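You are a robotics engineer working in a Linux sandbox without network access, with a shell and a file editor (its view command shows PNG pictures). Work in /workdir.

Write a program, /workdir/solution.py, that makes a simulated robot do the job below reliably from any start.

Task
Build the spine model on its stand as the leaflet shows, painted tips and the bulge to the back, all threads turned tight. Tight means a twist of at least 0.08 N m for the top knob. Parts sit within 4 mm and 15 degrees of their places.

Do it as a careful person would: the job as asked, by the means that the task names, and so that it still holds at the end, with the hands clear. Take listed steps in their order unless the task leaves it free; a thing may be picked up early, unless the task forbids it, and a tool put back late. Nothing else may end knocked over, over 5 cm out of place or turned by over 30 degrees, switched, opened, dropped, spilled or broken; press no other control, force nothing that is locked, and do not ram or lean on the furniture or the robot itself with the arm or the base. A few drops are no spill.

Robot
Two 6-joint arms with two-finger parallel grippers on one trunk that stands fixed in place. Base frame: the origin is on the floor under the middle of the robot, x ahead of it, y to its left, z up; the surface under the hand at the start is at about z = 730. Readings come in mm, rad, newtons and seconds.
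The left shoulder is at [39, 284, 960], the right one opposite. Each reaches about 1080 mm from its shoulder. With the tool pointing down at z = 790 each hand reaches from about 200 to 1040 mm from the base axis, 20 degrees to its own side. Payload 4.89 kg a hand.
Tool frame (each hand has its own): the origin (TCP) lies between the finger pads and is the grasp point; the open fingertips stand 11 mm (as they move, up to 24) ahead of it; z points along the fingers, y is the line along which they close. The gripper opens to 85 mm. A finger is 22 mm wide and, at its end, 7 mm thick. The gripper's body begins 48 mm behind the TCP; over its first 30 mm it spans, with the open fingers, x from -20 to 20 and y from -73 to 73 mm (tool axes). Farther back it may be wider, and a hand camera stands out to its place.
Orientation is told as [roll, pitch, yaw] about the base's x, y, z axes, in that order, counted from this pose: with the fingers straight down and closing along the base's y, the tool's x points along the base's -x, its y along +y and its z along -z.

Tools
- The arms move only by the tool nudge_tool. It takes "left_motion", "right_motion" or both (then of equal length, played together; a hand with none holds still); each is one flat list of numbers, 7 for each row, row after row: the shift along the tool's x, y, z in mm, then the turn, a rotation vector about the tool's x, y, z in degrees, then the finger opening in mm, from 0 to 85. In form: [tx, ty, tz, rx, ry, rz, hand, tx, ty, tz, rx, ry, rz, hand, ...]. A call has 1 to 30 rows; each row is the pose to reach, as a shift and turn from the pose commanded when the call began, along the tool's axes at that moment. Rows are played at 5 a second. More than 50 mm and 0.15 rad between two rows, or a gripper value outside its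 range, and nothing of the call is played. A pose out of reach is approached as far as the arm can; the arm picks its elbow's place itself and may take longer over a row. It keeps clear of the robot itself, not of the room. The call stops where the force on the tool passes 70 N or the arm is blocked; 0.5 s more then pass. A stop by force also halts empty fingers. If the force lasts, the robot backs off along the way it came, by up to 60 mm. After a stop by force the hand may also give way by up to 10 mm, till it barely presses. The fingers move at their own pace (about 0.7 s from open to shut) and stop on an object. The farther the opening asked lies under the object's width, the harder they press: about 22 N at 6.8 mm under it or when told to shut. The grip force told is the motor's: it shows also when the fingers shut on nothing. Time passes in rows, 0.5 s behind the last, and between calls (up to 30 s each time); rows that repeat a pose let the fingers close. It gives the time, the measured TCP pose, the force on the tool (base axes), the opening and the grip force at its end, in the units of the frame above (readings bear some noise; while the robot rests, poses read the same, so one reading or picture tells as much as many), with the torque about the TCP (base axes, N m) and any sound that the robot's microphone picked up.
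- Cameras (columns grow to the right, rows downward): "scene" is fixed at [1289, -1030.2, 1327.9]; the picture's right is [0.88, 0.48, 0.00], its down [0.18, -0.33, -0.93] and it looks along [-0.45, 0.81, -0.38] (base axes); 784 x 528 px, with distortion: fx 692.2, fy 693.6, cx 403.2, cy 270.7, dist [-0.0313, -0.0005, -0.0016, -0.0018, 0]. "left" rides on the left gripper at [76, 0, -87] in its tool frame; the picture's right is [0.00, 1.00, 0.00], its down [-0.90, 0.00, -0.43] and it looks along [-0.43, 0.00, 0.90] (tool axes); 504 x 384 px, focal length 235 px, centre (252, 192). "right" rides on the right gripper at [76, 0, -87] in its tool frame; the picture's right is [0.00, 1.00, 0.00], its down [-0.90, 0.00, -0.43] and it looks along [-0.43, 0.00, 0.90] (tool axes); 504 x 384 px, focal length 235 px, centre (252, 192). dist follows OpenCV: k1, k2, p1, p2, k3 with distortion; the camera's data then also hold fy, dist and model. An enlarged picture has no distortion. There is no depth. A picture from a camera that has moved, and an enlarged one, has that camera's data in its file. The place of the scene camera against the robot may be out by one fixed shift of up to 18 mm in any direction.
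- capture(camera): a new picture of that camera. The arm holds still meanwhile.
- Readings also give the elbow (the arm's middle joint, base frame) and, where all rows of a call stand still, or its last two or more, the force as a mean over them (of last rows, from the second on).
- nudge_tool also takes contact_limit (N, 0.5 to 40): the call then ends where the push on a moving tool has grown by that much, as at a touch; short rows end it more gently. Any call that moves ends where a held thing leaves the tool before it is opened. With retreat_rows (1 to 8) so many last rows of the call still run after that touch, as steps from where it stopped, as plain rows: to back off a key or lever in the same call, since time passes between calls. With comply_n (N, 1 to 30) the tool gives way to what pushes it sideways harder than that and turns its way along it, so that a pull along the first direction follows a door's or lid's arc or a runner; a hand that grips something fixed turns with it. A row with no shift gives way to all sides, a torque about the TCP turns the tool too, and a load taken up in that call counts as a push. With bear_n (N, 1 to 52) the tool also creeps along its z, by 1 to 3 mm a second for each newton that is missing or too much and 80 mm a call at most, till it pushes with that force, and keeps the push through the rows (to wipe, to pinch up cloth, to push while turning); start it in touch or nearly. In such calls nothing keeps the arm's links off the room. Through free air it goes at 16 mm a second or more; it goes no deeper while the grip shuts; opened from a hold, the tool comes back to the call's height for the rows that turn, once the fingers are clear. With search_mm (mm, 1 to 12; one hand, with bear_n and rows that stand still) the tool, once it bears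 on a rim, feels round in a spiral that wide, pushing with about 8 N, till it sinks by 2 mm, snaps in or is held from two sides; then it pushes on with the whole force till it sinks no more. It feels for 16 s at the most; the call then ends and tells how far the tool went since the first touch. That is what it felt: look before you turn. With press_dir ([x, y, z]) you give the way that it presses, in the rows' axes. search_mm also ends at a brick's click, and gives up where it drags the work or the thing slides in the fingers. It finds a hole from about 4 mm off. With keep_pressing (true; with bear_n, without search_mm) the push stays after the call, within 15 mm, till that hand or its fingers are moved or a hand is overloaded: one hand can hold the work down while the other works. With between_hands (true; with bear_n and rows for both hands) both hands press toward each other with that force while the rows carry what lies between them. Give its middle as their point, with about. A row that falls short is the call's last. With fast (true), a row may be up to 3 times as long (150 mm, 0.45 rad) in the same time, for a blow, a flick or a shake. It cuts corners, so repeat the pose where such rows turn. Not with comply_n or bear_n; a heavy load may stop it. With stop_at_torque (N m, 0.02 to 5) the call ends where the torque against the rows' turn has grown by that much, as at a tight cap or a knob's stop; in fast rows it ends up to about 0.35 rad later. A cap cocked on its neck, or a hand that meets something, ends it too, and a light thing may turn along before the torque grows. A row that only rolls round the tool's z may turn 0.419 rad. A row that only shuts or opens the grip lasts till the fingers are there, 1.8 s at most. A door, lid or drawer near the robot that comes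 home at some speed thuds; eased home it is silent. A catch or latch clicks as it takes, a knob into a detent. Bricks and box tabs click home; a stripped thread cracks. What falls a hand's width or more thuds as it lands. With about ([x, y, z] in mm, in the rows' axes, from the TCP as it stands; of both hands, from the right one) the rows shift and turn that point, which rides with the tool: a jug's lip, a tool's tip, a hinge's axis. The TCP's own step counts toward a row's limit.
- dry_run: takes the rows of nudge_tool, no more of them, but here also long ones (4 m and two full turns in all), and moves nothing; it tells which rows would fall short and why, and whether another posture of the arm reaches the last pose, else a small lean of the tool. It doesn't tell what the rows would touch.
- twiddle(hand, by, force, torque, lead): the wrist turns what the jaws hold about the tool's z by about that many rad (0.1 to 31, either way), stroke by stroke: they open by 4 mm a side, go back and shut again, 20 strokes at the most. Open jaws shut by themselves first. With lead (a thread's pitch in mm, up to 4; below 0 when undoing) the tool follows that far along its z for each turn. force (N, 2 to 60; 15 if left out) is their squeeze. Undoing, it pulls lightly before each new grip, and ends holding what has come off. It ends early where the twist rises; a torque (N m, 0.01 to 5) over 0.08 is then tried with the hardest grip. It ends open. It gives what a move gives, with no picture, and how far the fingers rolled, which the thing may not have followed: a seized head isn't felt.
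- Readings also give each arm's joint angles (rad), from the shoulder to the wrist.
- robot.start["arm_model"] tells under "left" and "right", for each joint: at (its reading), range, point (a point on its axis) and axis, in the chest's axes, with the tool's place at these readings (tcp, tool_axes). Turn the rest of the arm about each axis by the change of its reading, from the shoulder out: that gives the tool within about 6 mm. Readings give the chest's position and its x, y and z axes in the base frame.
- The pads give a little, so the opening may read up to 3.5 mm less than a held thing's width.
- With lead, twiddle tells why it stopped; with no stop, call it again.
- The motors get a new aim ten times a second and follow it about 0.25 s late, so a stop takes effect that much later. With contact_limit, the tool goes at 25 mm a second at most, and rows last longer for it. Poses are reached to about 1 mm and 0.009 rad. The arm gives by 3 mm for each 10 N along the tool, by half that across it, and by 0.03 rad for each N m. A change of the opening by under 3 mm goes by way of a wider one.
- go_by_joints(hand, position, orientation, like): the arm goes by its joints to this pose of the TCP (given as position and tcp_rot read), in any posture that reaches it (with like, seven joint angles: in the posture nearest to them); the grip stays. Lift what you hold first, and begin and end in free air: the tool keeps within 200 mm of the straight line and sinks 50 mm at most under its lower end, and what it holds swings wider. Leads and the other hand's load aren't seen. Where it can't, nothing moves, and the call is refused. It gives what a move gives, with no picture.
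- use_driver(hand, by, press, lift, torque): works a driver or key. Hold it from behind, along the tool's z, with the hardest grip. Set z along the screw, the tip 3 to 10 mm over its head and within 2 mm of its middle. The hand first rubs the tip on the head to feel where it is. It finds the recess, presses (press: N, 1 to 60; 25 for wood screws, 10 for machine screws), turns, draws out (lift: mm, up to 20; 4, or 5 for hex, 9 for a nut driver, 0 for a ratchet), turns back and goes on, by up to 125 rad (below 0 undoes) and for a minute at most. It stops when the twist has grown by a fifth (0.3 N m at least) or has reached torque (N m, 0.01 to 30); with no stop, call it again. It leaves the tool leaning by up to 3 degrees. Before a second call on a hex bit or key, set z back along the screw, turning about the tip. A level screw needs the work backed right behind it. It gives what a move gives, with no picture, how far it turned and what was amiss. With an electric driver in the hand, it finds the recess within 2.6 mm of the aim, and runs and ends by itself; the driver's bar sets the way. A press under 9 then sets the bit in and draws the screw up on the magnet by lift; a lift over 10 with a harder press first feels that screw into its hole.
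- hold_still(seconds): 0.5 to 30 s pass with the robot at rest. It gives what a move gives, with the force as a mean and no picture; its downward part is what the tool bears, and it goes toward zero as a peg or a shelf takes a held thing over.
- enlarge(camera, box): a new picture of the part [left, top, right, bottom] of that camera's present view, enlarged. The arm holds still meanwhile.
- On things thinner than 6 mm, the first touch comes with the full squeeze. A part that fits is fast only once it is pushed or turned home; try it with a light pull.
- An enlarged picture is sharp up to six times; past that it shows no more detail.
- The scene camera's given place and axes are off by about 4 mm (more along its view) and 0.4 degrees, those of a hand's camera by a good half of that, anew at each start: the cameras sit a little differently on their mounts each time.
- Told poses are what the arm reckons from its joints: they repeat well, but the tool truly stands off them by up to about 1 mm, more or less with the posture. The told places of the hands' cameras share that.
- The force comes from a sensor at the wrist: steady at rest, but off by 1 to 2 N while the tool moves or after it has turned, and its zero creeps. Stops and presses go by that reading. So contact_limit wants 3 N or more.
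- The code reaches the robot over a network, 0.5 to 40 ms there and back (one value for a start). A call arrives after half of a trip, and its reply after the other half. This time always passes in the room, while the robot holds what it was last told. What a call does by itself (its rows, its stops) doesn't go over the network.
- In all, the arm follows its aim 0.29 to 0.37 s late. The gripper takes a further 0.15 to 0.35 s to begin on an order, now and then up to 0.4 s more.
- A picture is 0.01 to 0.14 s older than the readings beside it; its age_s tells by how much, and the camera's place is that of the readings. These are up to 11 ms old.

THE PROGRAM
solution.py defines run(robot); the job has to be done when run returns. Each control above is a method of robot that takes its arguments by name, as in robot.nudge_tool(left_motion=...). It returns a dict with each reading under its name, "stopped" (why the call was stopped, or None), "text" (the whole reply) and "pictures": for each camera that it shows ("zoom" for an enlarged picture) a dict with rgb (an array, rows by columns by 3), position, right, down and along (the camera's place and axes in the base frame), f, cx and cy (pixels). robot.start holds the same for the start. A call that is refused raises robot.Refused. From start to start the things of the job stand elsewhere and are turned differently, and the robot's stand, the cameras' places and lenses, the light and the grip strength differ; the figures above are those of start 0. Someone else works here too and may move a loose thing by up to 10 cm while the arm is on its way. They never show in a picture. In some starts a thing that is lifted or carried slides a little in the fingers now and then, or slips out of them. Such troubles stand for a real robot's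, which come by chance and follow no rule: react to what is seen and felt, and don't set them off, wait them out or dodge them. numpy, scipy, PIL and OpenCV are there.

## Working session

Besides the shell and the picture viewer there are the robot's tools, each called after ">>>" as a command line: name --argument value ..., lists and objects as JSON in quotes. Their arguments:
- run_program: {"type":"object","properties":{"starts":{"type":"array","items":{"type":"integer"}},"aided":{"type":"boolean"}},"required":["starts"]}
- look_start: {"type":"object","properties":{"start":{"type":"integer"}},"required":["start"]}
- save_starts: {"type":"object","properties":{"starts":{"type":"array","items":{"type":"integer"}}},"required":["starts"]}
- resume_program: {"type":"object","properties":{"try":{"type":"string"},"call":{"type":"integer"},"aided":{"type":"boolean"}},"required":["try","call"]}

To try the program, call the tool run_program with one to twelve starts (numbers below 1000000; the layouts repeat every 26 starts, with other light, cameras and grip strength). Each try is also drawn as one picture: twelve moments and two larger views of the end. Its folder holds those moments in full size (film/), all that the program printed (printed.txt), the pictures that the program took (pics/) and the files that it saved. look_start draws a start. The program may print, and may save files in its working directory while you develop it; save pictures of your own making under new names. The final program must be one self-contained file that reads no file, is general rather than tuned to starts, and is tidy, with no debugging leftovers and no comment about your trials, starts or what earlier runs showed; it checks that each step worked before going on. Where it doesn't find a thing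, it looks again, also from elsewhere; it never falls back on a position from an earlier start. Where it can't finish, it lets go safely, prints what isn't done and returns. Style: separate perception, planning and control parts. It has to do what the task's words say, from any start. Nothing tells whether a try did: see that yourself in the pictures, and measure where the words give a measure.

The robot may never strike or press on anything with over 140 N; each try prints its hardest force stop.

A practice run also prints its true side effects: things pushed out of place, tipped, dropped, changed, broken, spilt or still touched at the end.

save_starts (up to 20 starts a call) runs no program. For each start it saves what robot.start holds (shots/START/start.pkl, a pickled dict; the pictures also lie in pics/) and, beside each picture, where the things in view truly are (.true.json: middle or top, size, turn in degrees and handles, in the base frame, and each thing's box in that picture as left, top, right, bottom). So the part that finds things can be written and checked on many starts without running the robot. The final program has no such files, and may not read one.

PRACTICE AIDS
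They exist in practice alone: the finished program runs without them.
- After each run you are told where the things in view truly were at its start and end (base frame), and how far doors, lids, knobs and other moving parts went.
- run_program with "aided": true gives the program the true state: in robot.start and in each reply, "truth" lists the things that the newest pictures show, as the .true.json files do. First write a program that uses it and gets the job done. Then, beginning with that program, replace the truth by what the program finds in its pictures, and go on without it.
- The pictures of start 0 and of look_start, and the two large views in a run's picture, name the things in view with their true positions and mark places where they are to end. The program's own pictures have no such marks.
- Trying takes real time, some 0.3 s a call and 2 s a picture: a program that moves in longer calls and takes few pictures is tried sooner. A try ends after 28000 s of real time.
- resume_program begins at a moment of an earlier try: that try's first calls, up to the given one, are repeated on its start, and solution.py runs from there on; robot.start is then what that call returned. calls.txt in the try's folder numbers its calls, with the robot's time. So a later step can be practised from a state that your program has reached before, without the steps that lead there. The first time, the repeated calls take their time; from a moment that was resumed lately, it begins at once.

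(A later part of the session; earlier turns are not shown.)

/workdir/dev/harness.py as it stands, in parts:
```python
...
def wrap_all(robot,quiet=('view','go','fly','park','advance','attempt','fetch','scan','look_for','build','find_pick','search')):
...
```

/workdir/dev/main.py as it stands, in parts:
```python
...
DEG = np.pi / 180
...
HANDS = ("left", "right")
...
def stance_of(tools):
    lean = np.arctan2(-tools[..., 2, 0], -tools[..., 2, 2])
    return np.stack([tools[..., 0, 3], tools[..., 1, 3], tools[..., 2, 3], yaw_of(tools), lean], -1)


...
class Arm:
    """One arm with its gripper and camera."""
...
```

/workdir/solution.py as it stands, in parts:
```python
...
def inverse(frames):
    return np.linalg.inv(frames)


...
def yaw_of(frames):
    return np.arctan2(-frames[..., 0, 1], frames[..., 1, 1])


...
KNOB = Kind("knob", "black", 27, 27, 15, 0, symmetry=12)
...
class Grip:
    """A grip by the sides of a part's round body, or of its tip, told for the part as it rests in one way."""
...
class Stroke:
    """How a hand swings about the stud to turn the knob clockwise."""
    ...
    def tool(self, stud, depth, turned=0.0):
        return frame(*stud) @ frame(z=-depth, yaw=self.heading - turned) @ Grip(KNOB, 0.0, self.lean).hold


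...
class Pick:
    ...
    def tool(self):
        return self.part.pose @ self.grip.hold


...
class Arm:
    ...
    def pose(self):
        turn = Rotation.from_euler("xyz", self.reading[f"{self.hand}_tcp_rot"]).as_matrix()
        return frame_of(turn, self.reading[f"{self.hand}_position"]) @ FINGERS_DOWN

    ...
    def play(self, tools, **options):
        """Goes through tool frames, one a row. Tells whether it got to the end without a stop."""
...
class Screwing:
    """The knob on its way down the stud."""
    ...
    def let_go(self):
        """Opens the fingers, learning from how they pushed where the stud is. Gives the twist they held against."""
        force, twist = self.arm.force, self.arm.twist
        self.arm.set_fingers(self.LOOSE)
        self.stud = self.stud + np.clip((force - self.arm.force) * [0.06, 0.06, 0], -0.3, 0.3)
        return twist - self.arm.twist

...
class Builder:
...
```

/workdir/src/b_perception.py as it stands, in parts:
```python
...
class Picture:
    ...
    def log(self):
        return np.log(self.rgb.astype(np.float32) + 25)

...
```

>>> run_program --starts '[3018,3029,3032,3041,3024,3019,3030]'

```text
start 3018: the program ran to its end; ended at 875 s after 537 calls; force stops 0; side effects: sp disc0 on the floor; picture: runs/038_start3018/film.png
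truly, at the start (base frame, mm): large disc middle [646.0, -158.0, 735.0], turned 148.0 degrees; red marked vertebra middle [603.0, 142.0, 745.0], turned 84.0 degrees; bulging disc middle [881.0, -56.0, 735.0], turned -38.0 degrees; orange marked vertebra middle [436.0, 99.0, 745.0], turned 111.0 degrees; large disc middle [944.0, -131.0, 735.0], turned 62.0 degrees; yellow marked vertebra middle [596.0, -54.0, 744.0], turned -45.0 degrees; large disc middle [767.0, -199.0, 735.0], turned 16.0 degrees; green marked vertebra middle [655.0, 378.0, 744.0], turned -100.0 degrees; large disc middle [847.0, -161.0, 735.0], turned -151.0 degrees; teal marked vertebra middle [739.0, 254.0, 743.0], turned 72.0 degrees; small disc middle [1006.0, -44.0, 734.0], turned 99.0 degrees; blue marked vertebra middle [540.0, 33.0, 742.0], turned 50.0 degrees; small disc middle [840.0, 123.0, 734.0], turned 161.0 degrees; purple marked vertebra middle [501.0, 197.0, 741.0], turned -34.0 degrees; small disc middle [695.0, -237.0, 734.0], turned 152.0 degrees; top knob middle [884.0, -222.0, 737.0], turned -167.0 degrees
truly, at the end (base frame, mm): large disc middle [273.0, 162.0, 5.0], turned 101.0 degrees; red marked vertebra middle [759.0, 31.0, 844.0], turned -45.0 degrees; bulging disc middle [743.0, 16.0, 855.0], turned -46.0 degrees; orange marked vertebra middle [756.0, 28.0, 877.0], turned -45.0 degrees; large disc middle [747.0, 19.0, 819.0], turned 135.0 degrees; yellow marked vertebra middle [756.0, 28.0, 911.0], turned -45.0 degrees; large disc middle [740.0, 11.0, 892.0], turned -45.0 degrees; green marked vertebra middle [759.0, 29.0, 945.0], turned -46.0 degrees; large disc middle [741.0, 12.0, 928.0], turned 135.0 degrees; teal marked vertebra middle [739.0, 254.0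, 743.0], turned 72.0 degrees; small disc middle [1006.0, -44.0, 734.0], turned 99.0 degrees; blue marked vertebra middle [540.0, 33.0, 742.0], turned 50.0 degrees; small disc middle [840.0, 123.0, 734.0], turned 161.0 degrees; purple marked vertebra middle [501.0, 197.0, 741.0], turned -34.0 degrees; small disc middle [695.0, -237.0, 734.0], turned 152.0 degrees; top knob middle [884.0, -222.0, 737.0], turned -167.0 degrees
Setback: a part slipped out of the left hand.
Setback: a part slipped out of the right hand.
Not finished: the blue disc is nowhere to be seen. Still to do: blue disc, L1 (teal tip), grey disc, T12 (blue tip), grey disc, T11 (purple tip), grey disc, knob.

start 3029: the program ran to its end; ended at 1389 s after 676 calls; force stops 0; side effects: none; picture: runs/038_start3029/film.png
truly, at the start (base frame, mm): large disc middle [735.0, -197.0, 735.0], turned -51.0 degrees; red marked vertebra middle [720.0, 95.0, 745.0], turned 44.0 degrees; bulging disc middle [1039.0, -172.0, 735.0], turned -45.0 degrees; orange marked vertebra middle [524.0, 26.0, 745.0], turned 94.0 degrees; large disc middle [941.0, -281.0, 735.0], turned 80.0 degrees; yellow marked vertebra middle [664.0, -122.0, 744.0], turned 72.0 degrees; large disc middle [694.0, -274.0, 735.0], turned -85.0 degrees; green marked vertebra middle [810.0, 300.0, 744.0], turned -52.0 degrees; large disc middle [787.0, -320.0, 735.0], turned -41.0 degrees; teal marked vertebra middle [835.0, 168.0, 743.0], turned -114.0 degrees; small disc middle [851.0, -355.0, 734.0], turned 128.0 degrees; blue marked vertebra middle [611.0, -30.0, 742.0], turned -42.0 degrees; small disc middle [1037.0, -81.0, 734.0], turned 33.0 degrees; purple marked vertebra middle [619.0, 157.0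, 741.0], turned -53.0 degrees; small disc middle [960.0, -132.0, 734.0], turned -106.0 degrees; top knob middle [831.0, -199.0, 737.0], turned 138.0 degrees
truly, at the end (base frame, mm): large disc middle [811.0, -60.0, 891.0], turned -45.0 degrees; red marked vertebra middle [831.0, -40.0, 844.0], turned -45.0 degrees; bulging disc middle [816.0, -56.0, 855.0], turned -53.0 degrees; orange marked vertebra middle [828.0, -44.0, 877.0], turned -45.0 degrees; large disc middle [816.0, -55.0, 964.0], turned 135.0 degrees; yellow marked vertebra middle [828.0, -43.0, 911.0], turned -45.0 degrees; large disc middle [812.0, -59.0, 928.0], turned -45.0 degrees; green marked vertebra middle [828.0, -39.0, 945.0], turned -38.0 degrees; large disc middle [819.0, -52.0, 819.0], turned -46.0 degrees; teal marked vertebra middle [835.0, -38.0, 977.0], turned -48.0 degrees; small disc middle [819.0, -52.0, 997.0], turned 135.0 degrees; blue marked vertebra middle [836.0, -33.0, 1010.0], turned -43.0 degrees; small disc middle [823.0, -48.0, 1057.0], turned -46.0 degrees; purple marked vertebra middle [839.0, -32.0, 1041.0], turned -45.0 degrees; small disc middle [821.0, -49.0, 1028.0], turned 135.0 degrees; top knob middle [822.0, -48.0, 1070.0], turned 176.0 degrees
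Setback: a part slipped out of the right hand.
Setback: a part slipped out of the right hand.
Setback: a part slipped out of the right hand.
The knob is tight: it holds against 0.30 N m after 6.0 turns.
The spine model is built.

start 3032: the program ran to its end; ended at 1422 s after 665 calls; force stops 0; side effects: none; picture: runs/038_start3032/film.png
truly, at the start (base frame, mm): large disc middle [786.0, -154.0, 735.0], turned 95.0 degrees; red marked vertebra middle [463.0, -38.0, 745.0], turned 74.0 degrees; bulging disc middle [911.0, 31.0, 735.0], turned 157.0 degrees; orange marked vertebra middle [338.0, -136.0, 745.0], turned -4.0 degrees; large disc middle [733.0, -34.0, 735.0], turned 96.0 degrees; yellow marked vertebra middle [670.0, -133.0, 744.0], turned 94.0 degrees; large disc middle [746.0, 134.0, 735.0], turned -160.0 degrees; green marked vertebra middle [336.0, 164.0, 744.0], turned 1.0 degrees; large disc middle [673.0, 183.0, 735.0], turned -171.0 degrees; teal marked vertebra middle [455.0, 112.0, 743.0], turned 156.0 degrees; small disc middle [989.0, -7.0, 734.0], turned 157.0 degrees; blue marked vertebra middle [532.0, -150.0, 742.0], turned -101.0 degrees; small disc middle [569.0, 177.0, 734.0], turned 152.0 degrees; purple marked vertebra middle [340.0, 62.0, 741.0], turned -9.0 degrees; small disc middle [851.0, 183.0, 734.0], turned -157.0 degrees; top knob middle [802.0, -34.0, 737.0], turned 156.0 degrees
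truly, at the end (base frame, mm): large disc middle [615.0, 32.0, 891.0], turned -179.0 degrees; red marked vertebra middle [615.0, 59.0, 844.0], turned 0.0 degrees; bulging disc middle [614.0, 37.0, 855.0], turned 1.0 degrees; orange marked vertebra middle [614.0, 54.0, 877.0], turned 0.0 degrees; large disc middle [614.0, 33.0, 928.0], turned 180.0 degrees; yellow marked vertebra middle [615.0, 55.0, 911.0], turned -1.0 degrees; large disc middle [615.0, 43.0, 819.0], turned -179.0 degrees; green marked vertebra middle [615.0, 58.0, 945.0], turned 0.0 degrees; large disc middle [615.0, 37.0, 964.0], turned 180.0 degrees; teal marked vertebra middle [616.0, 64.0, 977.0], turned 0.0 degrees; small disc middle [615.0, 48.0, 1057.0], turned 179.0 degrees; blue marked vertebra middle [615.0, 68.0, 1010.0], turned -1.0 degrees; small disc middle [615.0, 43.0, 997.0], turned 179.0 degrees; purple marked vertebra middle [615.0, 70.0, 1041.0], turned -1.0 degrees; small disc middle [614.0, 47.0, 1028.0], turned -180.0 degrees; top knob middle [615.0, 47.0, 1070.0], turned 154.0 degrees
Setback: the fingers did not close on the blue disc.
The knob is tight: it holds against 0.32 N m after 6.0 turns.
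The spine model is built.

start 3041: the program ran to its end; ended at 1362 s after 693 calls; force stops 0; side effects: none; picture: runs/038_start3041/film.png
truly, at the start (base frame, mm): large disc middle [1076.0, -182.0, 735.0], turned 173.0 degrees; red marked vertebra middle [642.0, 76.0, 745.0], turned -123.0 degrees; bulging disc middle [970.0, -144.0, 735.0], turned 177.0 degrees; orange marked vertebra middle [435.0, 40.0, 745.0], turned -53.0 degrees; large disc middle [734.0, -280.0, 735.0], turned 163.0 degrees; yellow marked vertebra middle [572.0, -144.0, 744.0], turned -37.0 degrees; large disc middle [670.0, -183.0, 735.0], turned -58.0 degrees; green marked vertebra middle [607.0, 229.0, 744.0], turned -135.0 degrees; large disc middle [901.0, -75.0, 735.0], turned 137.0 degrees; teal marked vertebra middle [714.0, 173.0, 743.0], turned -164.0 degrees; small disc middle [845.0, -131.0, 734.0], turned -101.0 degrees; blue marked vertebra middle [536.0, -43.0, 742.0], turned -43.0 degrees; small disc middle [914.0, -190.0, 734.0], turned -22.0 degrees; purple marked vertebra middle [493.0, 155.0, 741.0], turned 179.0 degrees; small disc middle [956.0, -286.0, 734.0], turned 129.0 degrees; top knob middle [820.0, 93.0, 737.0], turned 164.0 degrees
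truly, at the end (base frame, mm): large disc middle [745.0, -55.0, 964.0], turned 133.0 degrees; red marked vertebra middle [759.0, -40.0, 844.0], turned -45.0 degrees; bulging disc middle [745.0, -56.0, 855.0], turned -48.0 degrees; orange marked vertebra middle [756.0, -43.0, 877.0], turned -45.0 degrees; large disc middle [741.0, -58.0, 928.0], turned 144.0 degrees; yellow marked vertebra middle [756.0, -43.0, 911.0], turned -46.0 degrees; large disc middle [740.0, -59.0, 891.0], turned -45.0 degrees; green marked vertebra middle [758.0, -41.0, 945.0], turned -46.0 degrees; large disc middle [747.0, -52.0, 819.0], turned 135.0 degrees; teal marked vertebra middle [763.0, -37.0, 977.0], turned -47.0 degrees; small disc middle [749.0, -51.0, 997.0], turned -46.0 degrees; blue marked vertebra middle [766.0, -34.0, 1010.0], turned -45.0 degrees; small disc middle [751.0, -49.0, 1028.0], turned -47.0 degrees; purple marked vertebra middle [768.0, -33.0, 1041.0], turned -46.0 degrees; small disc middle [752.0, -48.0, 1057.0], turned 135.0 degrees; top knob middle [751.0, -48.0, 1070.0], turned -155.0 degrees
Setback: the fingers did not close on the blue disc.
Setback: a part slipped out of the right hand.
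The knob is tight: it holds against 0.44 N m after 5.9 turns.
The spine model is built.

start 3024: the program ran to its end; ended at 1189 s after 575 calls; force stops 0; side effects: none; picture: runs/038_start3024/film.png
truly, at the start (base frame, mm): large disc middle [861.0, -174.0, 735.0], turned 138.0 degrees; red marked vertebra middle [533.0, 38.0, 745.0], turned -45.0 degrees; bulging disc middle [798.0, -220.0, 735.0], turned 148.0 degrees; orange marked vertebra middle [385.0, 2.0, 745.0], turned 131.0 degrees; large disc middle [961.0, -253.0, 735.0], turned -161.0 degrees; yellow marked vertebra middle [495.0, -98.0, 744.0], turned 34.0 degrees; large disc middle [731.0, -263.0, 735.0], turned -170.0 degrees; green marked vertebra middle [688.0, 224.0, 744.0], turned -93.0 degrees; large disc middle [851.0, -265.0, 735.0], turned 114.0 degrees; teal marked vertebra middle [620.0, 136.0, 743.0], turned -44.0 degrees; small disc middle [651.0, -295.0, 734.0], turned 162.0 degrees; blue marked vertebra middle [609.0, -226.0, 742.0], turned 149.0 degrees; small disc middle [759.0, 69.0, 734.0], turned 42.0 degrees; purple marked vertebra middle [447.0, 113.0, 741.0], turned 10.0 degrees; small disc middle [845.0, 22.0, 734.0], turned 47.0 degrees; top knob middle [813.0, -133.0, 737.0], turned 41.0 degrees
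truly, at the end (base frame, mm): large disc middle [678.0, -52.0, 819.0], turned 136.0 degrees; red marked vertebra middle [689.0, -40.0, 844.0], turned -45.0 degrees; bulging disc middle [674.0, -55.0, 855.0], turned -45.0 degrees; orange marked vertebra middle [684.0, -41.0, 877.0], turned -41.0 degrees; large disc middle [670.0, -59.0, 892.0], turned -46.0 degrees; yellow marked vertebra middle [687.0, -45.0, 911.0], turned -50.0 degrees; large disc middle [672.0, -58.0, 928.0], turned -46.0 degrees; green marked vertebra middle [689.0, -40.0, 945.0], turned -46.0 degrees; large disc middle [675.0, -55.0, 964.0], turned 135.0 degrees; teal marked vertebra middle [692.0, -37.0, 978.0], turned -43.0 degrees; small disc middle [678.0, -51.0, 997.0], turned 134.0 degrees; blue marked vertebra middle [696.0, -34.0, 1010.0], turned -45.0 degrees; small disc middle [680.0, -49.0, 1028.0], turned 134.0 degrees; purple marked vertebra middle [697.0, -32.0, 1041.0], turned -45.0 degrees; small disc middle [681.0, -48.0, 1057.0], turned 130.0 degrees; top knob middle [680.0, -48.0, 1070.0], turned 101.0 degrees
Setback: the fingers met something on their way to the L5 (red tip).
The knob is tight: it holds against 0.25 N m after 6.0 turns.
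The spine model is built.

start 3019: the program ran to its end; ended at 1778 s after 834 calls; force stops 0; side effects: none; picture: runs/038_start3019/film.png
truly, at the start (base frame, mm): large disc middle [930.0, -132.0, 735.0], turned 27.0 degrees; red marked vertebra middle [642.0, 18.0, 745.0], turned -49.0 degrees; bulging disc middle [924.0, -272.0, 735.0], turned -137.0 degrees; orange marked vertebra middle [499.0, 24.0, 745.0], turned -139.0 degrees; large disc middle [868.0, -305.0, 735.0], turned -64.0 degrees; yellow marked vertebra middle [663.0, -122.0, 744.0], turned 120.0 degrees; large disc middle [867.0, -178.0, 735.0], turned -111.0 degrees; green marked vertebra middle [688.0, 187.0, 744.0], turned 116.0 degrees; large disc middle [979.0, -208.0, 735.0], turned 12.0 degrees; teal marked vertebra middle [847.0, 157.0, 743.0], turned 30.0 degrees; small disc middle [839.0, -236.0, 734.0], turned -49.0 degrees; blue marked vertebra middle [573.0, -56.0, 742.0], turned 58.0 degrees; small disc middle [701.0, -226.0, 734.0], turned 3.0 degrees; purple marked vertebra middle [585.0, 113.0, 741.0], turned 94.0 degrees; small disc middle [763.0, -174.0, 734.0], turned 162.0 degrees; top knob middle [1068.0, -162.0, 737.0], turned 71.0 degrees
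truly, at the end (base frame, mm): large disc middle [816.0, -55.0, 964.0], turned -45.0 degrees; red marked vertebra middle [831.0, -40.0, 844.0], turned -45.0 degrees; bulging disc middle [815.0, -56.0, 855.0], turned -45.0 degrees; orange marked vertebra middle [827.0, -43.0, 877.0], turned -45.0 degrees; large disc middle [818.0, -52.0, 819.0], turned -46.0 degrees; yellow marked vertebra middle [826.0, -43.0, 911.0], turned -45.0 degrees; large disc middle [811.0, -60.0, 891.0], turned -45.0 degrees; green marked vertebra middle [829.0, -40.0, 945.0], turned -44.0 degrees; large disc middle [812.0, -58.0, 928.0], turned -45.0 degrees; teal marked vertebra middle [834.0, -36.0, 977.0], turned -45.0 degrees; small disc middle [819.0, -51.0, 997.0], turned -45.0 degrees; blue marked vertebra middle [837.0, -33.0, 1010.0], turned -45.0 degrees; small disc middle [823.0, -48.0, 1057.0], turned -45.0 degrees; purple marked vertebra middle [837.0, -31.0, 1041.0], turned -42.0 degrees; small disc middle [821.0, -49.0, 1028.0], turned 135.0 degrees; top knob middle [822.0, -48.0, 1070.0], turned 147.0 degrees
Setback: the fingers did not close on the blue disc.
Not finished: the knob is on the stud, but does not come down tight. Still to do: knob.

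start 3030: the program ran to its end; ended at 1369 s after 677 calls; force stops 0; side effects: none; picture: runs/038_start3030/film.png
truly, at the start (base frame, mm): large disc middle [781.0, 21.0, 735.0], turned 175.0 degrees; red marked vertebra middle [406.0, -7.0, 745.0], turned 118.0 degrees; bulging disc middle [696.0, 59.0, 735.0], turned -5.0 degrees; orange marked vertebra middle [286.0, -153.0, 745.0], turned 12.0 degrees; large disc middle [895.0, -21.0, 735.0], turned -88.0 degrees; yellow marked vertebra middle [592.0, -164.0, 744.0], turned -102.0 degrees; large disc middle [707.0, 134.0, 735.0], turned -103.0 degrees; green marked vertebra middle [313.0, 173.0, 744.0], turned 157.0 degrees; large disc middle [512.0, 144.0, 735.0], turned -176.0 degrees; teal marked vertebra middle [429.0, 126.0, 743.0], turned 0.0 degrees; small disc middle [803.0, -218.0, 734.0], turned -143.0 degrees; blue marked vertebra middle [398.0, -193.0, 742.0], turned 113.0 degrees; small disc middle [708.0, -57.0, 734.0], turned -175.0 degrees; purple marked vertebra middle [274.0, -13.0, 741.0], turned -22.0 degrees; small disc middle [596.0, 138.0, 734.0], turned -147.0 degrees; top knob middle [810.0, 80.0, 737.0], turned -35.0 degrees
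truly, at the end (base frame, mm): large disc middle [565.0, -8.0, 819.0], turned -180.0 degrees; red marked vertebra middle [564.0, 9.0, 844.0], turned 0.0 degrees; bulging disc middle [565.0, -13.0, 855.0], turned 0.0 degrees; orange marked vertebra middle [565.0, 5.0, 877.0], turned 0.0 degrees; large disc middle [564.0, -17.0, 892.0], turned 1.0 degrees; yellow marked vertebra middle [565.0, 5.0, 911.0], turned -1.0 degrees; large disc middle [564.0, -13.0, 964.0], turned 180.0 degrees; green marked vertebra middle [564.0, 8.0, 945.0], turned 0.0 degrees; large disc middle [564.0, -17.0, 928.0], turned 180.0 degrees; teal marked vertebra middle [565.0, 14.0, 977.0], turned -1.0 degrees; small disc middle [564.0, -4.0, 1028.0], turned -180.0 degrees; blue marked vertebra middle [564.0, 18.0, 1010.0], turned 0.0 degrees; small disc middle [564.0, -7.0, 997.0], turned 180.0 degrees; purple marked vertebra middle [564.0, 20.0, 1041.0], turned 0.0 degrees; small disc middle [564.0, -2.0, 1057.0], turned -180.0 degrees; top knob middle [565.0, -3.0, 1070.0], turned -55.0 degrees
The knob is tight: it holds against 0.33 N m after 6.1 turns.
The spine model is built.
```

```bash
cd /workdir && sort -n /tmp/hwm.txt | tail -1; cat > dev/cl <<'EOF'
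#!/usr/bin/env python3
# cl RUN [a b]: picture calls, or durations of calls a..b
import sys
L=[l.split() for l in open(f'/workdir/runs/{sys.argv[1]}/calls.txt')]
if len(sys.argv)==2: print(' '.join(f'{l[0]}@{float(l[1]):.0f}' for l in L if l[3]!='nudge_tool' and int(l[0])>90))
else: print(' '.join(f"{l[0]}:{float(l[1])-float(p[1]):.1f}{'' if l[3]=='nudge_tool' else '*'}" for p,l in zip(L,L[1:]) if int(sys.argv[2])<=int(l[0])<=int(sys.argv[3])))
EOF
chmod +x dev/cl; dev/cl 038_start3019; dev/cl 038_start3019 590 834; dev/cl 038_start3018
```

```text
248240
93@86 96@90 99@94 102@99 111@115 114@120 134@172 139@181 156@226 176@278 181@286 198@329 218@383 233@418 238@427 254@467 268@494 287@544 302@579 307@588 323@626 337@653 356@701 371@734 376@743 391@778 408@819 413@828 427@860 445@904 460@938 465@947 478@976 494@1014 508@1041
590:0.9 591:2.0 592:3.7 593:2.0 594:3.3 595:0.9 596:2.2 597:3.7 598:1.3 599:3.3 600:0.9 601:2.0 602:4.0 603:1.4 604:3.3 605:0.9 606:2.2 607:3.8 608:2.1 609:3.3 610:0.9 611:2.2 612:3.8 613:1.3 614:3.4 615:0.9 616:2.0 617:3.7 618:1.8 619:3.3 620:0.9 621:2.0 622:3.7 623:1.3 624:3.3 625:0.9 626:2.2 627:3.7 628:1.3 629:3.3 630:1.0 631:2.0 632:3.7 633:1.8 634:3.3 635:0.9 636:2.0 637:3.8 638:1.3 639:3.1 640:0.9 641:1.3 642:5.3 643:1.3 644:3.3 645:0.9 646:2.0 647:4.5 648:1.3 649:3.3 650:0.9 651:2.2 652:4.6 653:1.3 654:3.3 655:1.0 656:2.2 657:4.5 658:1.3 659:3.3 660:0.9 661:2.0 662:4.5 663:1.5 664:3.3 665:0.9 666:2.0 667:4.5 668:1.3 669:3.5 670:1.0 671:2.0 672:5.3 673:1.3 674:3.3 675:0.9 676:2.1 677:5.2 678:1.3 679:3.3 680:1.0 681:2.1 682:5.2 683:1.8 684:3.1 685:0.9 686:2.0 687:5.3 688:1.5 689:3.3 690:0.9 691:2.0 692:4.5 693:1.3 694:3.3 695:0.9 696:2.0 697:5.7 698:1.3 699:3.3 700:0.9 701:2.0 702:4.1 703:1.3 704:3.3 705:0.9 706:2.0 707:4.5 708:1.3 709:3.3 710:0.9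 711:2.0 712:4.9 713:1.3 714:3.3 715:0.9 716:2.2 717:4.9 718:1.4 719:3.3 720:0.9 721:2.2 722:5.3 723:1.5 724:3.3 725:0.9 726:2.0 727:4.5 728:1.3 729:3.4 730:0.9 731:2.0 732:4.9 733:1.5 734:3.4 735:0.9 736:2.0 737:4.5 738:1.5 739:3.3 740:1.0 741:2.1 742:5.3 743:1.3 744:3.3 745:0.9 746:2.2 747:5.0 748:1.2 749:3.2 750:0.9 751:2.0 752:5.2 753:1.3 754:3.3 755:0.9 756:2.2 757:4.5 758:1.3 759:3.3 760:0.9 761:2.2 762:5.3 763:1.3 764:3.3 765:0.9 766:2.0 767:5.3 768:1.7 769:3.4 770:0.9 771:2.0 772:5.3 773:1.3 774:3.3 775:0.9 776:2.2 777:4.5 778:1.3 779:3.3 780:0.9 781:2.1 782:0.9 783:1.3 784:0.9 785:0.9 786:2.2 787:0.9 788:0.9 789:0.9 790:0.9 791:0.9 792:0.9 793:1.0 794:0.9 795:0.9 796:0.9 797:0.9 798:0.9 799:0.9 800:0.9 801:0.9 802:0.9 803:1.0 804:0.9 805:1.2 806:1.0 807:0.9 808:0.9 809:0.9 810:0.9 811:1.7 812:1.5 813:0.9 814:2.2 815:5.2 816:1.3 817:3.3 818:0.9 819:2.0 820:5.3 821:1.3 822:3.4 823:0.9 824:2.2 825:4.5 826:1.3 827:3.3 828:0.9 829:2.0 830:4.5 831:1.3 832:0.9 833:1.5 834:3.8
93@82 96@85 99@88 102@93 113@112 117@124 120@127 123@131 127@141 149@196 163@226 168@234 173@241 176@248 181@256 198@298 229@367 234@376 252@427 266@452 285@498 290@506 306@544 320@568 340@616 345@624 359@658 363@665 368@676 372@682 376@689 379@693 382@698 385@704 389@710 393@716 398@722 402@729 405@733 409@742 414@752 417@757 420@762 424@770 428@780 432@787 435@792 438@797 442@805 445@810 448@818 452@826 457@837 459@838 461@839 462@839 463@839 464@839 465@839 467@841 469@842 471@843 472@844 473@844 474@844 475@844 477@845 479@846 481@848 482@848 483@848 484@848 485@848 487@850 489@851 491@852 492@852 493@852 494@852 495@852 498@857 500@858 502@859 503@859 504@859 505@859 506@859 508@861 510@862 512@864 513@864 514@864 515@864 516@864 518@865 520@866 522@868 523@868 524@868 525@868 526@868 528@870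 530@871 532@872 533@872 534@872 535@872 536@872
```

View /workdir/runs/038_start3018/film.png

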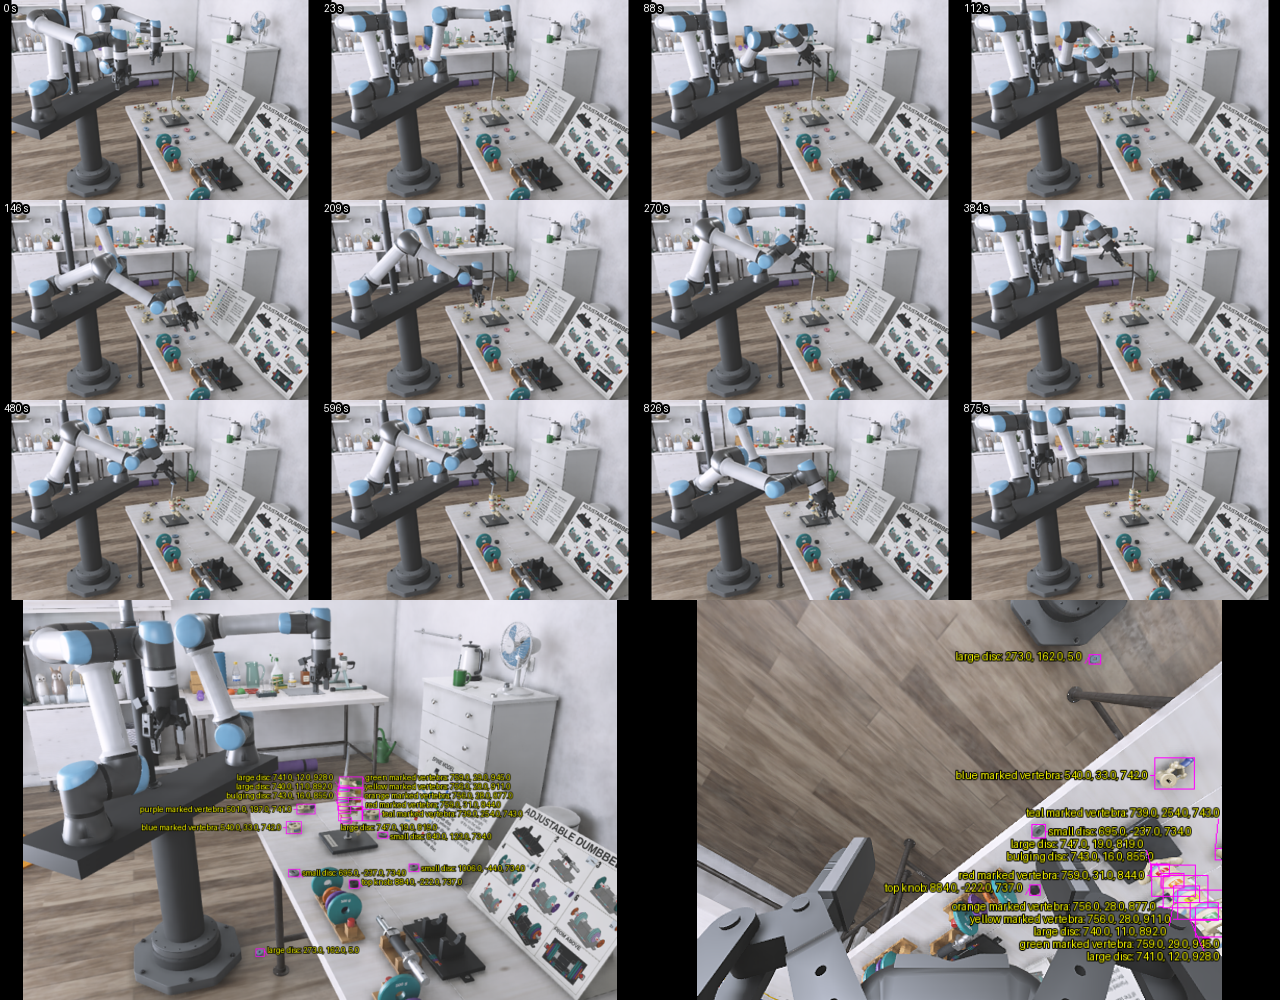

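```bash
cd /workdir && dev/cl 038_start3018 100 116; dev/cl 038_start3019 506 592; cat > dev/x_peek.py <<'EOF'
import numpy as np
from main import *
np.set_printoptions(precision=2,suppress=True,linewidth=170)
def run(robot):
    print(robot.start.get('stopped'),robot.start.get('heard'))
    for h in HANDS:
        a=Arm(robot,h)
        print(a.hand,a.width,stance_of(a.pose)/[1,1,1,DEG,DEG],a.force,robot.start[h+'_moment'],robot.start[h+'_grip_force'])
EOF
echo "import sys; sys.path.insert(0,'/workdir/dev'); from x_peek import run" > solution.py
```

```text
100:3.6 101:0.8 102:0.0* 103:2.8 104:1.0 105:3.0 106:1.4 107:1.6 108:3.2 109:1.6 110:1.4 111:2.0 112:1.2 113:0.0* 114:7.2 115:3.8 116:0.8
506:3.8 507:1.5 508:0.0* 509:1.8 510:1.1 511:3.1 512:1.5 513:1.7 514:4.4 515:1.5 516:1.1 517:5.7 518:1.8 519:0.9 520:0.9 521:1.3 522:3.7 523:2.0 524:3.3 525:0.9 526:1.3 527:3.7 528:1.8 529:3.4 530:0.9 531:2.2 532:3.7 533:1.3 534:3.3 535:0.9 536:1.3 537:3.7 538:1.3 539:3.3 540:0.9 541:2.0 542:3.7 543:2.2 544:3.3 545:0.9 546:2.0 547:3.7 548:1.3 549:3.3 550:0.9 551:2.0 552:4.7 553:2.2 554:3.3 555:0.9 556:2.0 557:3.8 558:1.3 559:3.3 560:0.9 561:2.0 562:3.7 563:1.7 564:3.3 565:0.9 566:1.7 567:3.7 568:1.3 569:3.3 570:1.0 571:1.9 572:3.8 573:1.3 574:3.3 575:0.9 576:1.3 577:3.7 578:1.3 579:3.3 580:0.9 581:1.5 582:3.7 583:1.3 584:3.3 585:0.9 586:2.0 587:3.8 588:1.3 589:3.3 590:0.9 591:2.0 592:3.7
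```

>>> resume_program --try "038_start3018" --call 108

```text
start 3018: the program ran to its end; ended at 106 s after 2 calls; force stops 0; side effects: sp disc0 is still touched; picture: runs/039_start3018/film.png
truly, at the start (base frame, mm): large disc middle [646.0, -158.0, 735.0], turned 148.0 degrees; red marked vertebra middle [603.0, 142.0, 745.0], turned 84.0 degrees; bulging disc middle [881.0, -56.0, 735.0], turned -38.0 degrees; orange marked vertebra middle [436.0, 99.0, 745.0], turned 111.0 degrees; large disc middle [944.0, -131.0, 735.0], turned 62.0 degrees; yellow marked vertebra middle [596.0, -54.0, 744.0], turned -45.0 degrees; large disc middle [767.0, -199.0, 735.0], turned 16.0 degrees; green marked vertebra middle [655.0, 378.0, 744.0], turned -100.0 degrees; large disc middle [847.0, -161.0, 735.0], turned -151.0 degrees; teal marked vertebra middle [739.0, 254.0, 743.0], turned 72.0 degrees; small disc middle [1006.0, -44.0, 734.0], turned 99.0 degrees; blue marked vertebra middle [540.0, 33.0, 742.0], turned 50.0 degrees; small disc middle [840.0, 123.0, 734.0], turned 161.0 degrees; purple marked vertebra middle [501.0, 197.0, 741.0], turned -34.0 degrees; small disc middle [695.0, -237.0, 734.0], turned 152.0 degrees; top knob middle [884.0, -222.0, 737.0], turned -167.0 degrees
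truly, at the end (base frame, mm): large disc middle [708.0, -68.0, 1079.0], turned 141.0 degrees; red marked vertebra middle [603.0, 142.0, 745.0], turned 84.0 degrees; bulging disc middle [881.0, -56.0, 735.0], turned -38.0 degrees; orange marked vertebra middle [436.0, 99.0, 745.0], turned 111.0 degrees; large disc middle [944.0, -131.0, 735.0], turned 62.0 degrees; yellow marked vertebra middle [596.0, -54.0, 744.0], turned -45.0 degrees; large disc middle [767.0, -199.0, 735.0], turned 16.0 degrees; green marked vertebra middle [655.0, 378.0, 744.0], turned -100.0 degrees; large disc middle [847.0, -161.0, 735.0], turned -151.0 degrees; teal marked vertebra middle [739.0, 254.0, 743.0], turned 72.0 degrees; small disc middle [1006.0, -44.0, 734.0], turned 99.0 degrees; blue marked vertebra middle [540.0, 33.0, 742.0], turned 50.0 degrees; small disc middle [840.0, 123.0, 734.0], turned 161.0 degrees; purple marked vertebra middle [501.0, 197.0, 741.0], turned -34.0 degrees; small disc middle [695.0, -237.0, 734.0], turned 152.0 degrees; top knob middle [884.0, -222.0, 737.0], turned -167.0 degrees
None None
left 45.1 [ 703.5   -73.4  1098.5    50.99   39.82] [-0.6 -0.2 -1. ] [0.08, -0.12, -0.04] 17.6
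right 85.0 [ 450.5  -429.3  1149.5     0.23    0.4 ] [ 0.3 -0.3 -0.2] [0.07, 0.06, -0.02] 0.2
```

>>> resume_program --try "038_start3018" --call 109

```text
start 3018: the program ran to its end; ended at 107 s after 2 calls; force stops 0; side effects: sp disc0 is still touched; picture: runs/040_start3018/film.png
truly, at the start (base frame, mm): large disc middle [646.0, -158.0, 735.0], turned 148.0 degrees; red marked vertebra middle [603.0, 142.0, 745.0], turned 84.0 degrees; bulging disc middle [881.0, -56.0, 735.0], turned -38.0 degrees; orange marked vertebra middle [436.0, 99.0, 745.0], turned 111.0 degrees; large disc middle [944.0, -131.0, 735.0], turned 62.0 degrees; yellow marked vertebra middle [596.0, -54.0, 744.0], turned -45.0 degrees; large disc middle [767.0, -199.0, 735.0], turned 16.0 degrees; green marked vertebra middle [655.0, 378.0, 744.0], turned -100.0 degrees; large disc middle [847.0, -161.0, 735.0], turned -151.0 degrees; teal marked vertebra middle [739.0, 254.0, 743.0], turned 72.0 degrees; small disc middle [1006.0, -44.0, 734.0], turned 99.0 degrees; blue marked vertebra middle [540.0, 33.0, 742.0], turned 50.0 degrees; small disc middle [840.0, 123.0, 734.0], turned 161.0 degrees; purple marked vertebra middle [501.0, 197.0, 741.0], turned -34.0 degrees; small disc middle [695.0, -237.0, 734.0], turned 152.0 degrees; top knob middle [884.0, -222.0, 737.0], turned -167.0 degrees
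truly, at the end (base frame, mm): large disc middle [751.0, 23.0, 1101.0], turned 135.0 degrees; red marked vertebra middle [603.0, 142.0, 745.0], turned 84.0 degrees; bulging disc middle [881.0, -56.0, 735.0], turned -38.0 degrees; orange marked vertebra middle [436.0, 99.0, 745.0], turned 111.0 degrees; large disc middle [944.0, -131.0, 735.0], turned 62.0 degrees; yellow marked vertebra middle [596.0, -54.0, 744.0], turned -45.0 degrees; large disc middle [767.0, -199.0, 735.0], turned 16.0 degrees; green marked vertebra middle [655.0, 378.0, 744.0], turned -100.0 degrees; large disc middle [847.0, -161.0, 735.0], turned -151.0 degrees; teal marked vertebra middle [739.0, 254.0, 743.0], turned 72.0 degrees; small disc middle [1006.0, -44.0, 734.0], turned 99.0 degrees; blue marked vertebra middle [540.0, 33.0, 742.0], turned 50.0 degrees; small disc middle [840.0, 123.0, 734.0], turned 161.0 degrees; purple marked vertebra middle [501.0, 197.0, 741.0], turned -34.0 degrees; small disc middle [695.0, -237.0, 734.0], turned 152.0 degrees; top knob middle [884.0, -222.0, 737.0], turned -167.0 degrees
None None
left 45.1 [ 746.4    17.6  1121.     45.39   40.11] [ 0.2 -0.4 -0.7] [0.07, -0.04, 0.03] 17.6
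right 85.0 [ 450.5  -429.3  1149.5     0.23    0.4 ] [ 0.  -0.2 -0.2] [0.03, 0.02, 0.01] 0.2
```

```bash
cd /workdir && cat dev/x_knob.py | head -30; cat > dev/x_twist.py <<'EOF'
import sys; sys.path.insert(0,'/workdir/dev')
from harness import *
def run(robot):
    R=wrap_all(robot);b=Builder(R);arm=min(b.arms.values(),key=lambda a:a.pose[2,3])
    st=stance_of(arm.pose);print(arm.hand,st/[1,1,1,DEG,DEG],arm.width,robot.start[arm.hand+'_grip_force'])
    lean=round(st[4]/DEG/10)*10*DEG
    stroke=Stroke(lean,round(st[3]/DEG/10)*10*DEG,90*DEG)
    knob=arm.pose@inverse(Grip(KNOB,0.,lean).hold);stud=np.r_[knob[:2,3],1074]
    s=Screwing(arm,stroke,stud);s.first_depth=1074-knob[2,3];print(s.first_depth,stud)
    arm.opening=KNOB.width-s.SQUEEZE
    for t in np.arange(1,40)*2*DEG:
        arm.play([s.tool(s.first_depth,t)]);print(round(t/DEG),round((stroke.heading-yaw_of(arm.pose))/DEG,1),arm.width,arm.twist,arm.reading[arm.hand+'_grip_force'],end=' | ')
    print(s.let_go())
EOF
echo "import sys; sys.path.insert(0,'/workdir/dev'); from x_twist import run" > solution.py
```

```text
import sys; sys.path.insert(0,'/workdir/dev')
from harness import *
def run(robot):
    R,b=restore(robot,'019_start1/state119.pkl');sc=b.scene;rng=np.random.default_rng(1);out=[]
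    spot=None
    for i in range(12):
        p=[x for x in sc.loose if x.kind is KNOB]
        if not p: print('lost');break
        pk=first_with_spot(sc,shifting_picks(sc,p,0),away_from=[np.array([838,-73,730])])
        if spot is None: spot=pk.spot
        if not b.fetch(pk): continue
        arm=b.arms[pk.hand]
        if i==0: out.append(('held',arm.close_up(point_in(arm.pose@inverse(pk.grip.hold),z=8),30)))
        h=[30,50,80,110,140,60][i%6]
        t=raised(frame(*spot[:3,3],yaw_of(pk.part.pose))@pk.grip.hold,h)
        b.go(arm,t);arm.is_holding=False;b.held=None
        d=unit([rng.normal(),rng.normal(),0])*18+[0,0,15]
        arm.opening=45;arm.play([frame(*(d*k*(k>0)))@t for k in (0,1,2,3)])
        arm.play([arm.aim])
        s=b.look_for(KNOB,arm,spot[:3,3],arm.aim,150,170);out.append((h,arm.close_up(spot[:3,3],150)))
        k=[x for x in s if x.kind is KNOB]
        print(R.n,h,brief(spot),[brief(x) for x in k])
        if k: b.view(arm,k[0].centre,arm.aim,0);out[-1]=(h,arm.close_up(k[0].centre,30))
    pickle.dump(out,open('knob.pkl','wb'))
```

>>> resume_program --try "038_start3019" --call 651

```text
start 3019: the program ran to its end; ended at 1406 s after 42 calls; force stops 0; side effects: none; picture: runs/041_start3019/film.png
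truly, at the start (base frame, mm): large disc middle [930.0, -132.0, 735.0], turned 27.0 degrees; red marked vertebra middle [642.0, 18.0, 745.0], turned -49.0 degrees; bulging disc middle [924.0, -272.0, 735.0], turned -137.0 degrees; orange marked vertebra middle [499.0, 24.0, 745.0], turned -139.0 degrees; large disc middle [868.0, -305.0, 735.0], turned -64.0 degrees; yellow marked vertebra middle [663.0, -122.0, 744.0], turned 120.0 degrees; large disc middle [867.0, -178.0, 735.0], turned -111.0 degrees; green marked vertebra middle [688.0, 187.0, 744.0], turned 116.0 degrees; large disc middle [979.0, -208.0, 735.0], turned 12.0 degrees; teal marked vertebra middle [847.0, 157.0, 743.0], turned 30.0 degrees; small disc middle [839.0, -236.0, 734.0], turned -49.0 degrees; blue marked vertebra middle [573.0, -56.0, 742.0], turned 58.0 degrees; small disc middle [701.0, -226.0, 734.0], turned 3.0 degrees; purple marked vertebra middle [585.0, 113.0, 741.0], turned 94.0 degrees; small disc middle [763.0, -174.0, 734.0], turned 162.0 degrees; top knob middle [1068.0, -162.0, 737.0], turned 71.0 degrees
truly, at the end (base frame, mm): large disc middle [815.0, -55.0, 964.0], turned -44.0 degrees; red marked vertebra middle [830.0, -40.0, 844.0], turned -45.0 degrees; bulging disc middle [815.0, -56.0, 855.0], turned -44.0 degrees; orange marked vertebra middle [827.0, -43.0, 877.0], turned -45.0 degrees; large disc middle [818.0, -52.0, 819.0], turned -46.0 degrees; yellow marked vertebra middle [826.0, -43.0, 911.0], turned -44.0 degrees; large disc middle [811.0, -60.0, 891.0], turned -45.0 degrees; green marked vertebra middle [829.0, -40.0, 944.0], turned -44.0 degrees; large disc middle [812.0, -58.0, 928.0], turned -45.0 degrees; teal marked vertebra middle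 [833.0, -36.0, 977.0], turned -45.0 degrees; small disc middle [819.0, -51.0, 997.0], turned -45.0 degrees; blue marked vertebra middle [837.0, -33.0, 1010.0], turned -45.0 degrees; small disc middle [822.0, -48.0, 1057.0], turned -45.0 degrees; purple marked vertebra middle [837.0, -31.0, 1041.0], turned -42.0 degrees; small disc middle [821.0, -49.0, 1028.0], turned 135.0 degrees; top knob middle [822.0, -48.0, 1070.0], turned 148.0 degrees
right [ 820.8   -50.8  1092.1    70.36   19.88] 27.3 15.7
11.735384068171925 [ 821.75  -48.4  1074.  ]
2 1.9 27.5 0.22 16.5 | 4 4.1 27.5 0.19 16.9 | 6 5.8 27.5 0.17 17.4 | 8 8.0 28.1 0.18 17.8 | 10 10.0 28.1 0.12 17.6 | 12 11.8 28.1 0.11 17.5 | 14 14.1 28.1 0.11 17.7 | 16 16.2 28.1 0.09 17.7 | 18 17.9 28.1 0.07 17.6 | 20 19.9 27.5 0.02 17.0 | 22 22.0 27.5 0.02 16.7 | 24 24.1 27.3 0.03 15.8 | 26 26.1 27.3 0.01 15.8 | 28 28.2 26.7 -0.05 14.9 | 30 30.5 26.4 -0.09 14.4 | 32 32.1 26.4 -0.08 13.9 | 34 34.1 26.1 0.01 15.5 | 36 35.8 26.1 0.19 15.3 | 38 37.9 26.4 0.24 15.6 | 40 39.9 26.4 0.24 16.6 | 42 41.6 26.7 0.21 17.0 | 44 43.7 27.3 0.18 17.7 | 46 45.9 27.3 0.09 16.6 | 48 47.8 27.5 0.13 16.8 | 50 49.9 27.5 0.11 17.1 | 52 51.9 27.5 0.09 17.4 | 54 53.7 28.1 0.08 17.1 | 56 55.8 28.1 0.1 17.6 | 58 58.2 28.1 0.02 18.1 | 60 60.1 28.1 0.05 17.3 | 62 62.1 28.1 0.05 17.7 | 64 64.0 27.5 0.02 17.4 | 66 66.0 27.5 0.0 16.6 | 68 67.9 27.5 -0.04 16.1 | 70 70.0 27.3 -0.05 16.0 | 72 72.0 27.3 -0.05 15.4 | 74 74.1 26.7 -0.05 14.7 | 76 76.3 26.4 -0.08 14.3 | 78 78.5 26.1 -0.15 16.0 | -0.06
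```

```bash
cd /workdir && python3 - <<'EOF'
import re,glob,numpy as np
np.set_printoptions(precision=2,suppress=True,linewidth=200)
for f in sorted(glob.glob('runs/02[58]_*/log.txt')+glob.glob('runs/019*/log.txt')):
    s=open(f).read()
    if 'run_down' not in s: continue
    L=[l for l in s[s.index('run_down'):].splitlines() if ' nudge ' in l]
    R=[]
    for l in L:
        m=re.findall(r'\[([^\]]*)\] ([\d.]+) ',l)[0];R.append((float(m[0].split(',')[2]),float(m[1]),'stop_at' in l,'stopped' in l))
    i=[k for k,r in enumerate(R) if r[2]]
    print(f[5:-8],'grip',' '.join(f'{100*(R[k-1][0]-R[k-2][0]):.0f}' for k in i),'| end',' '.join(f'{100*(R[k][0]-R[k-2][0]):.0f}'+'S'*R[k][3] for k in i),'| w',R[i[3]-1][1],R[i[-1]-1][1])
EOF
```

```text
019_start0 grip -5 -6 0 1 0 -2 -2 -4 1 5 5 4 -5 -7 -1 3 | end -16 -25 -19 -21 -26 -20 -21 -21 -16 -20 -9 -11 -17 -29 -16S -7S | w 25.9 26.6
019_start1 grip 1 4 1 -2 3 2 2 3 1 2 1 -4 -2 -3 -4 2 0 -3 -1 -1 4 -1 -4 4 -5 -1 5 3 0 8 | end 22S 23S 23S 19S 23S 18S 21S 21S 25S 18S 23S 16S 21S 17S 16S 26S 19S 21S 18S 20S 24S 19S 16S 19S 13S 18S 29S 15S -11S -1S | w 27.6 26.8
019_start13 grip -12 1 0 2 0 1 3 2 1 0 -1 -3 -2 -1 -2 2 -1 2 1 -3 0 -2 -3 1 -1 | end -6 -13 -13 -13 -12 -11 -9 -7 -13 -11 -12 -8 -14 -15 -9 -9 -7 -10 -11 -10 -10 -14 -9 1 5S | w 26.0 26.0
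019_start3 grip 0 -3 -1 2 1 4 1 0 -1 0 1 -2 -1 -1 3 4 3 3 4 -1 0 1 0 -1 1 | end 7 -1 0 8 1 2 5 8 -3 4 5 1 5 3 6 4 8 6 7 1 6 4 7 -6S -15S | w 27.9 27.9
025_start11 grip 0 1 -2 0 0 0 -1 1 1 1 0 1 0 1 -1 -5 | end -2 0 0 -1 3 -1 1 -2 -1 2 3 -4 0 1 -14S -16S | w 26.1 26.1
025_start14 grip 1 0 -2 -2 1 0 -1 -1 -1 0 1 -2 0 -1 0 -1 | end -3 -7 -6 -8 -6 -4 -9 -8 -9 -7 -6 -7 -8 -7 -18S -16S | w 28.1 28.1
025_start16 grip -1 -2 -1 1 -2 0 0 0 3 -1 -1 -5 1 0 -1 -5 | end -4 -9 -8 -8 -10 -8 -5 -10 -9 -4 -9 -7 -12 -6 -20S -8S | w 26.1 26.9
025_start19 grip 1 0 -1 -1 1 3 -3 2 0 1 1 1 -1 -1 0 1 -1 3 2 -1 -1 -1 11 | end 19S 16S 16S 16S 17S 17S 15S 20S 16S 16S 19S 19S 16S 16S 18S 16S 16S 23S 18S 15S 15S -8S -4S | w 27.5 26.5
025_start23 grip 0 -1 -1 -2 2 -2 5 1 0 -3 -4 0 2 2 2 0 0 1 0 3 0 -6 -1 0 4 | end 13 6 8 3 8 19 2 9 3 16 3 5 10 7 6 9 7 1 9 9 9 8 9 -14S -12S | w 27.5 27.5
028_start1022 grip 3 -2 0 -1 1 4 1 -1 -1 1 -2 1 -1 0 0 -1 0 1 -2 | end 18S 15S 18S 17S 20S 18S 18S 15S 16S 19S 15S 15S 16S 19S 13S 19S 17S 7S -14S | w 25.9 28.1
```

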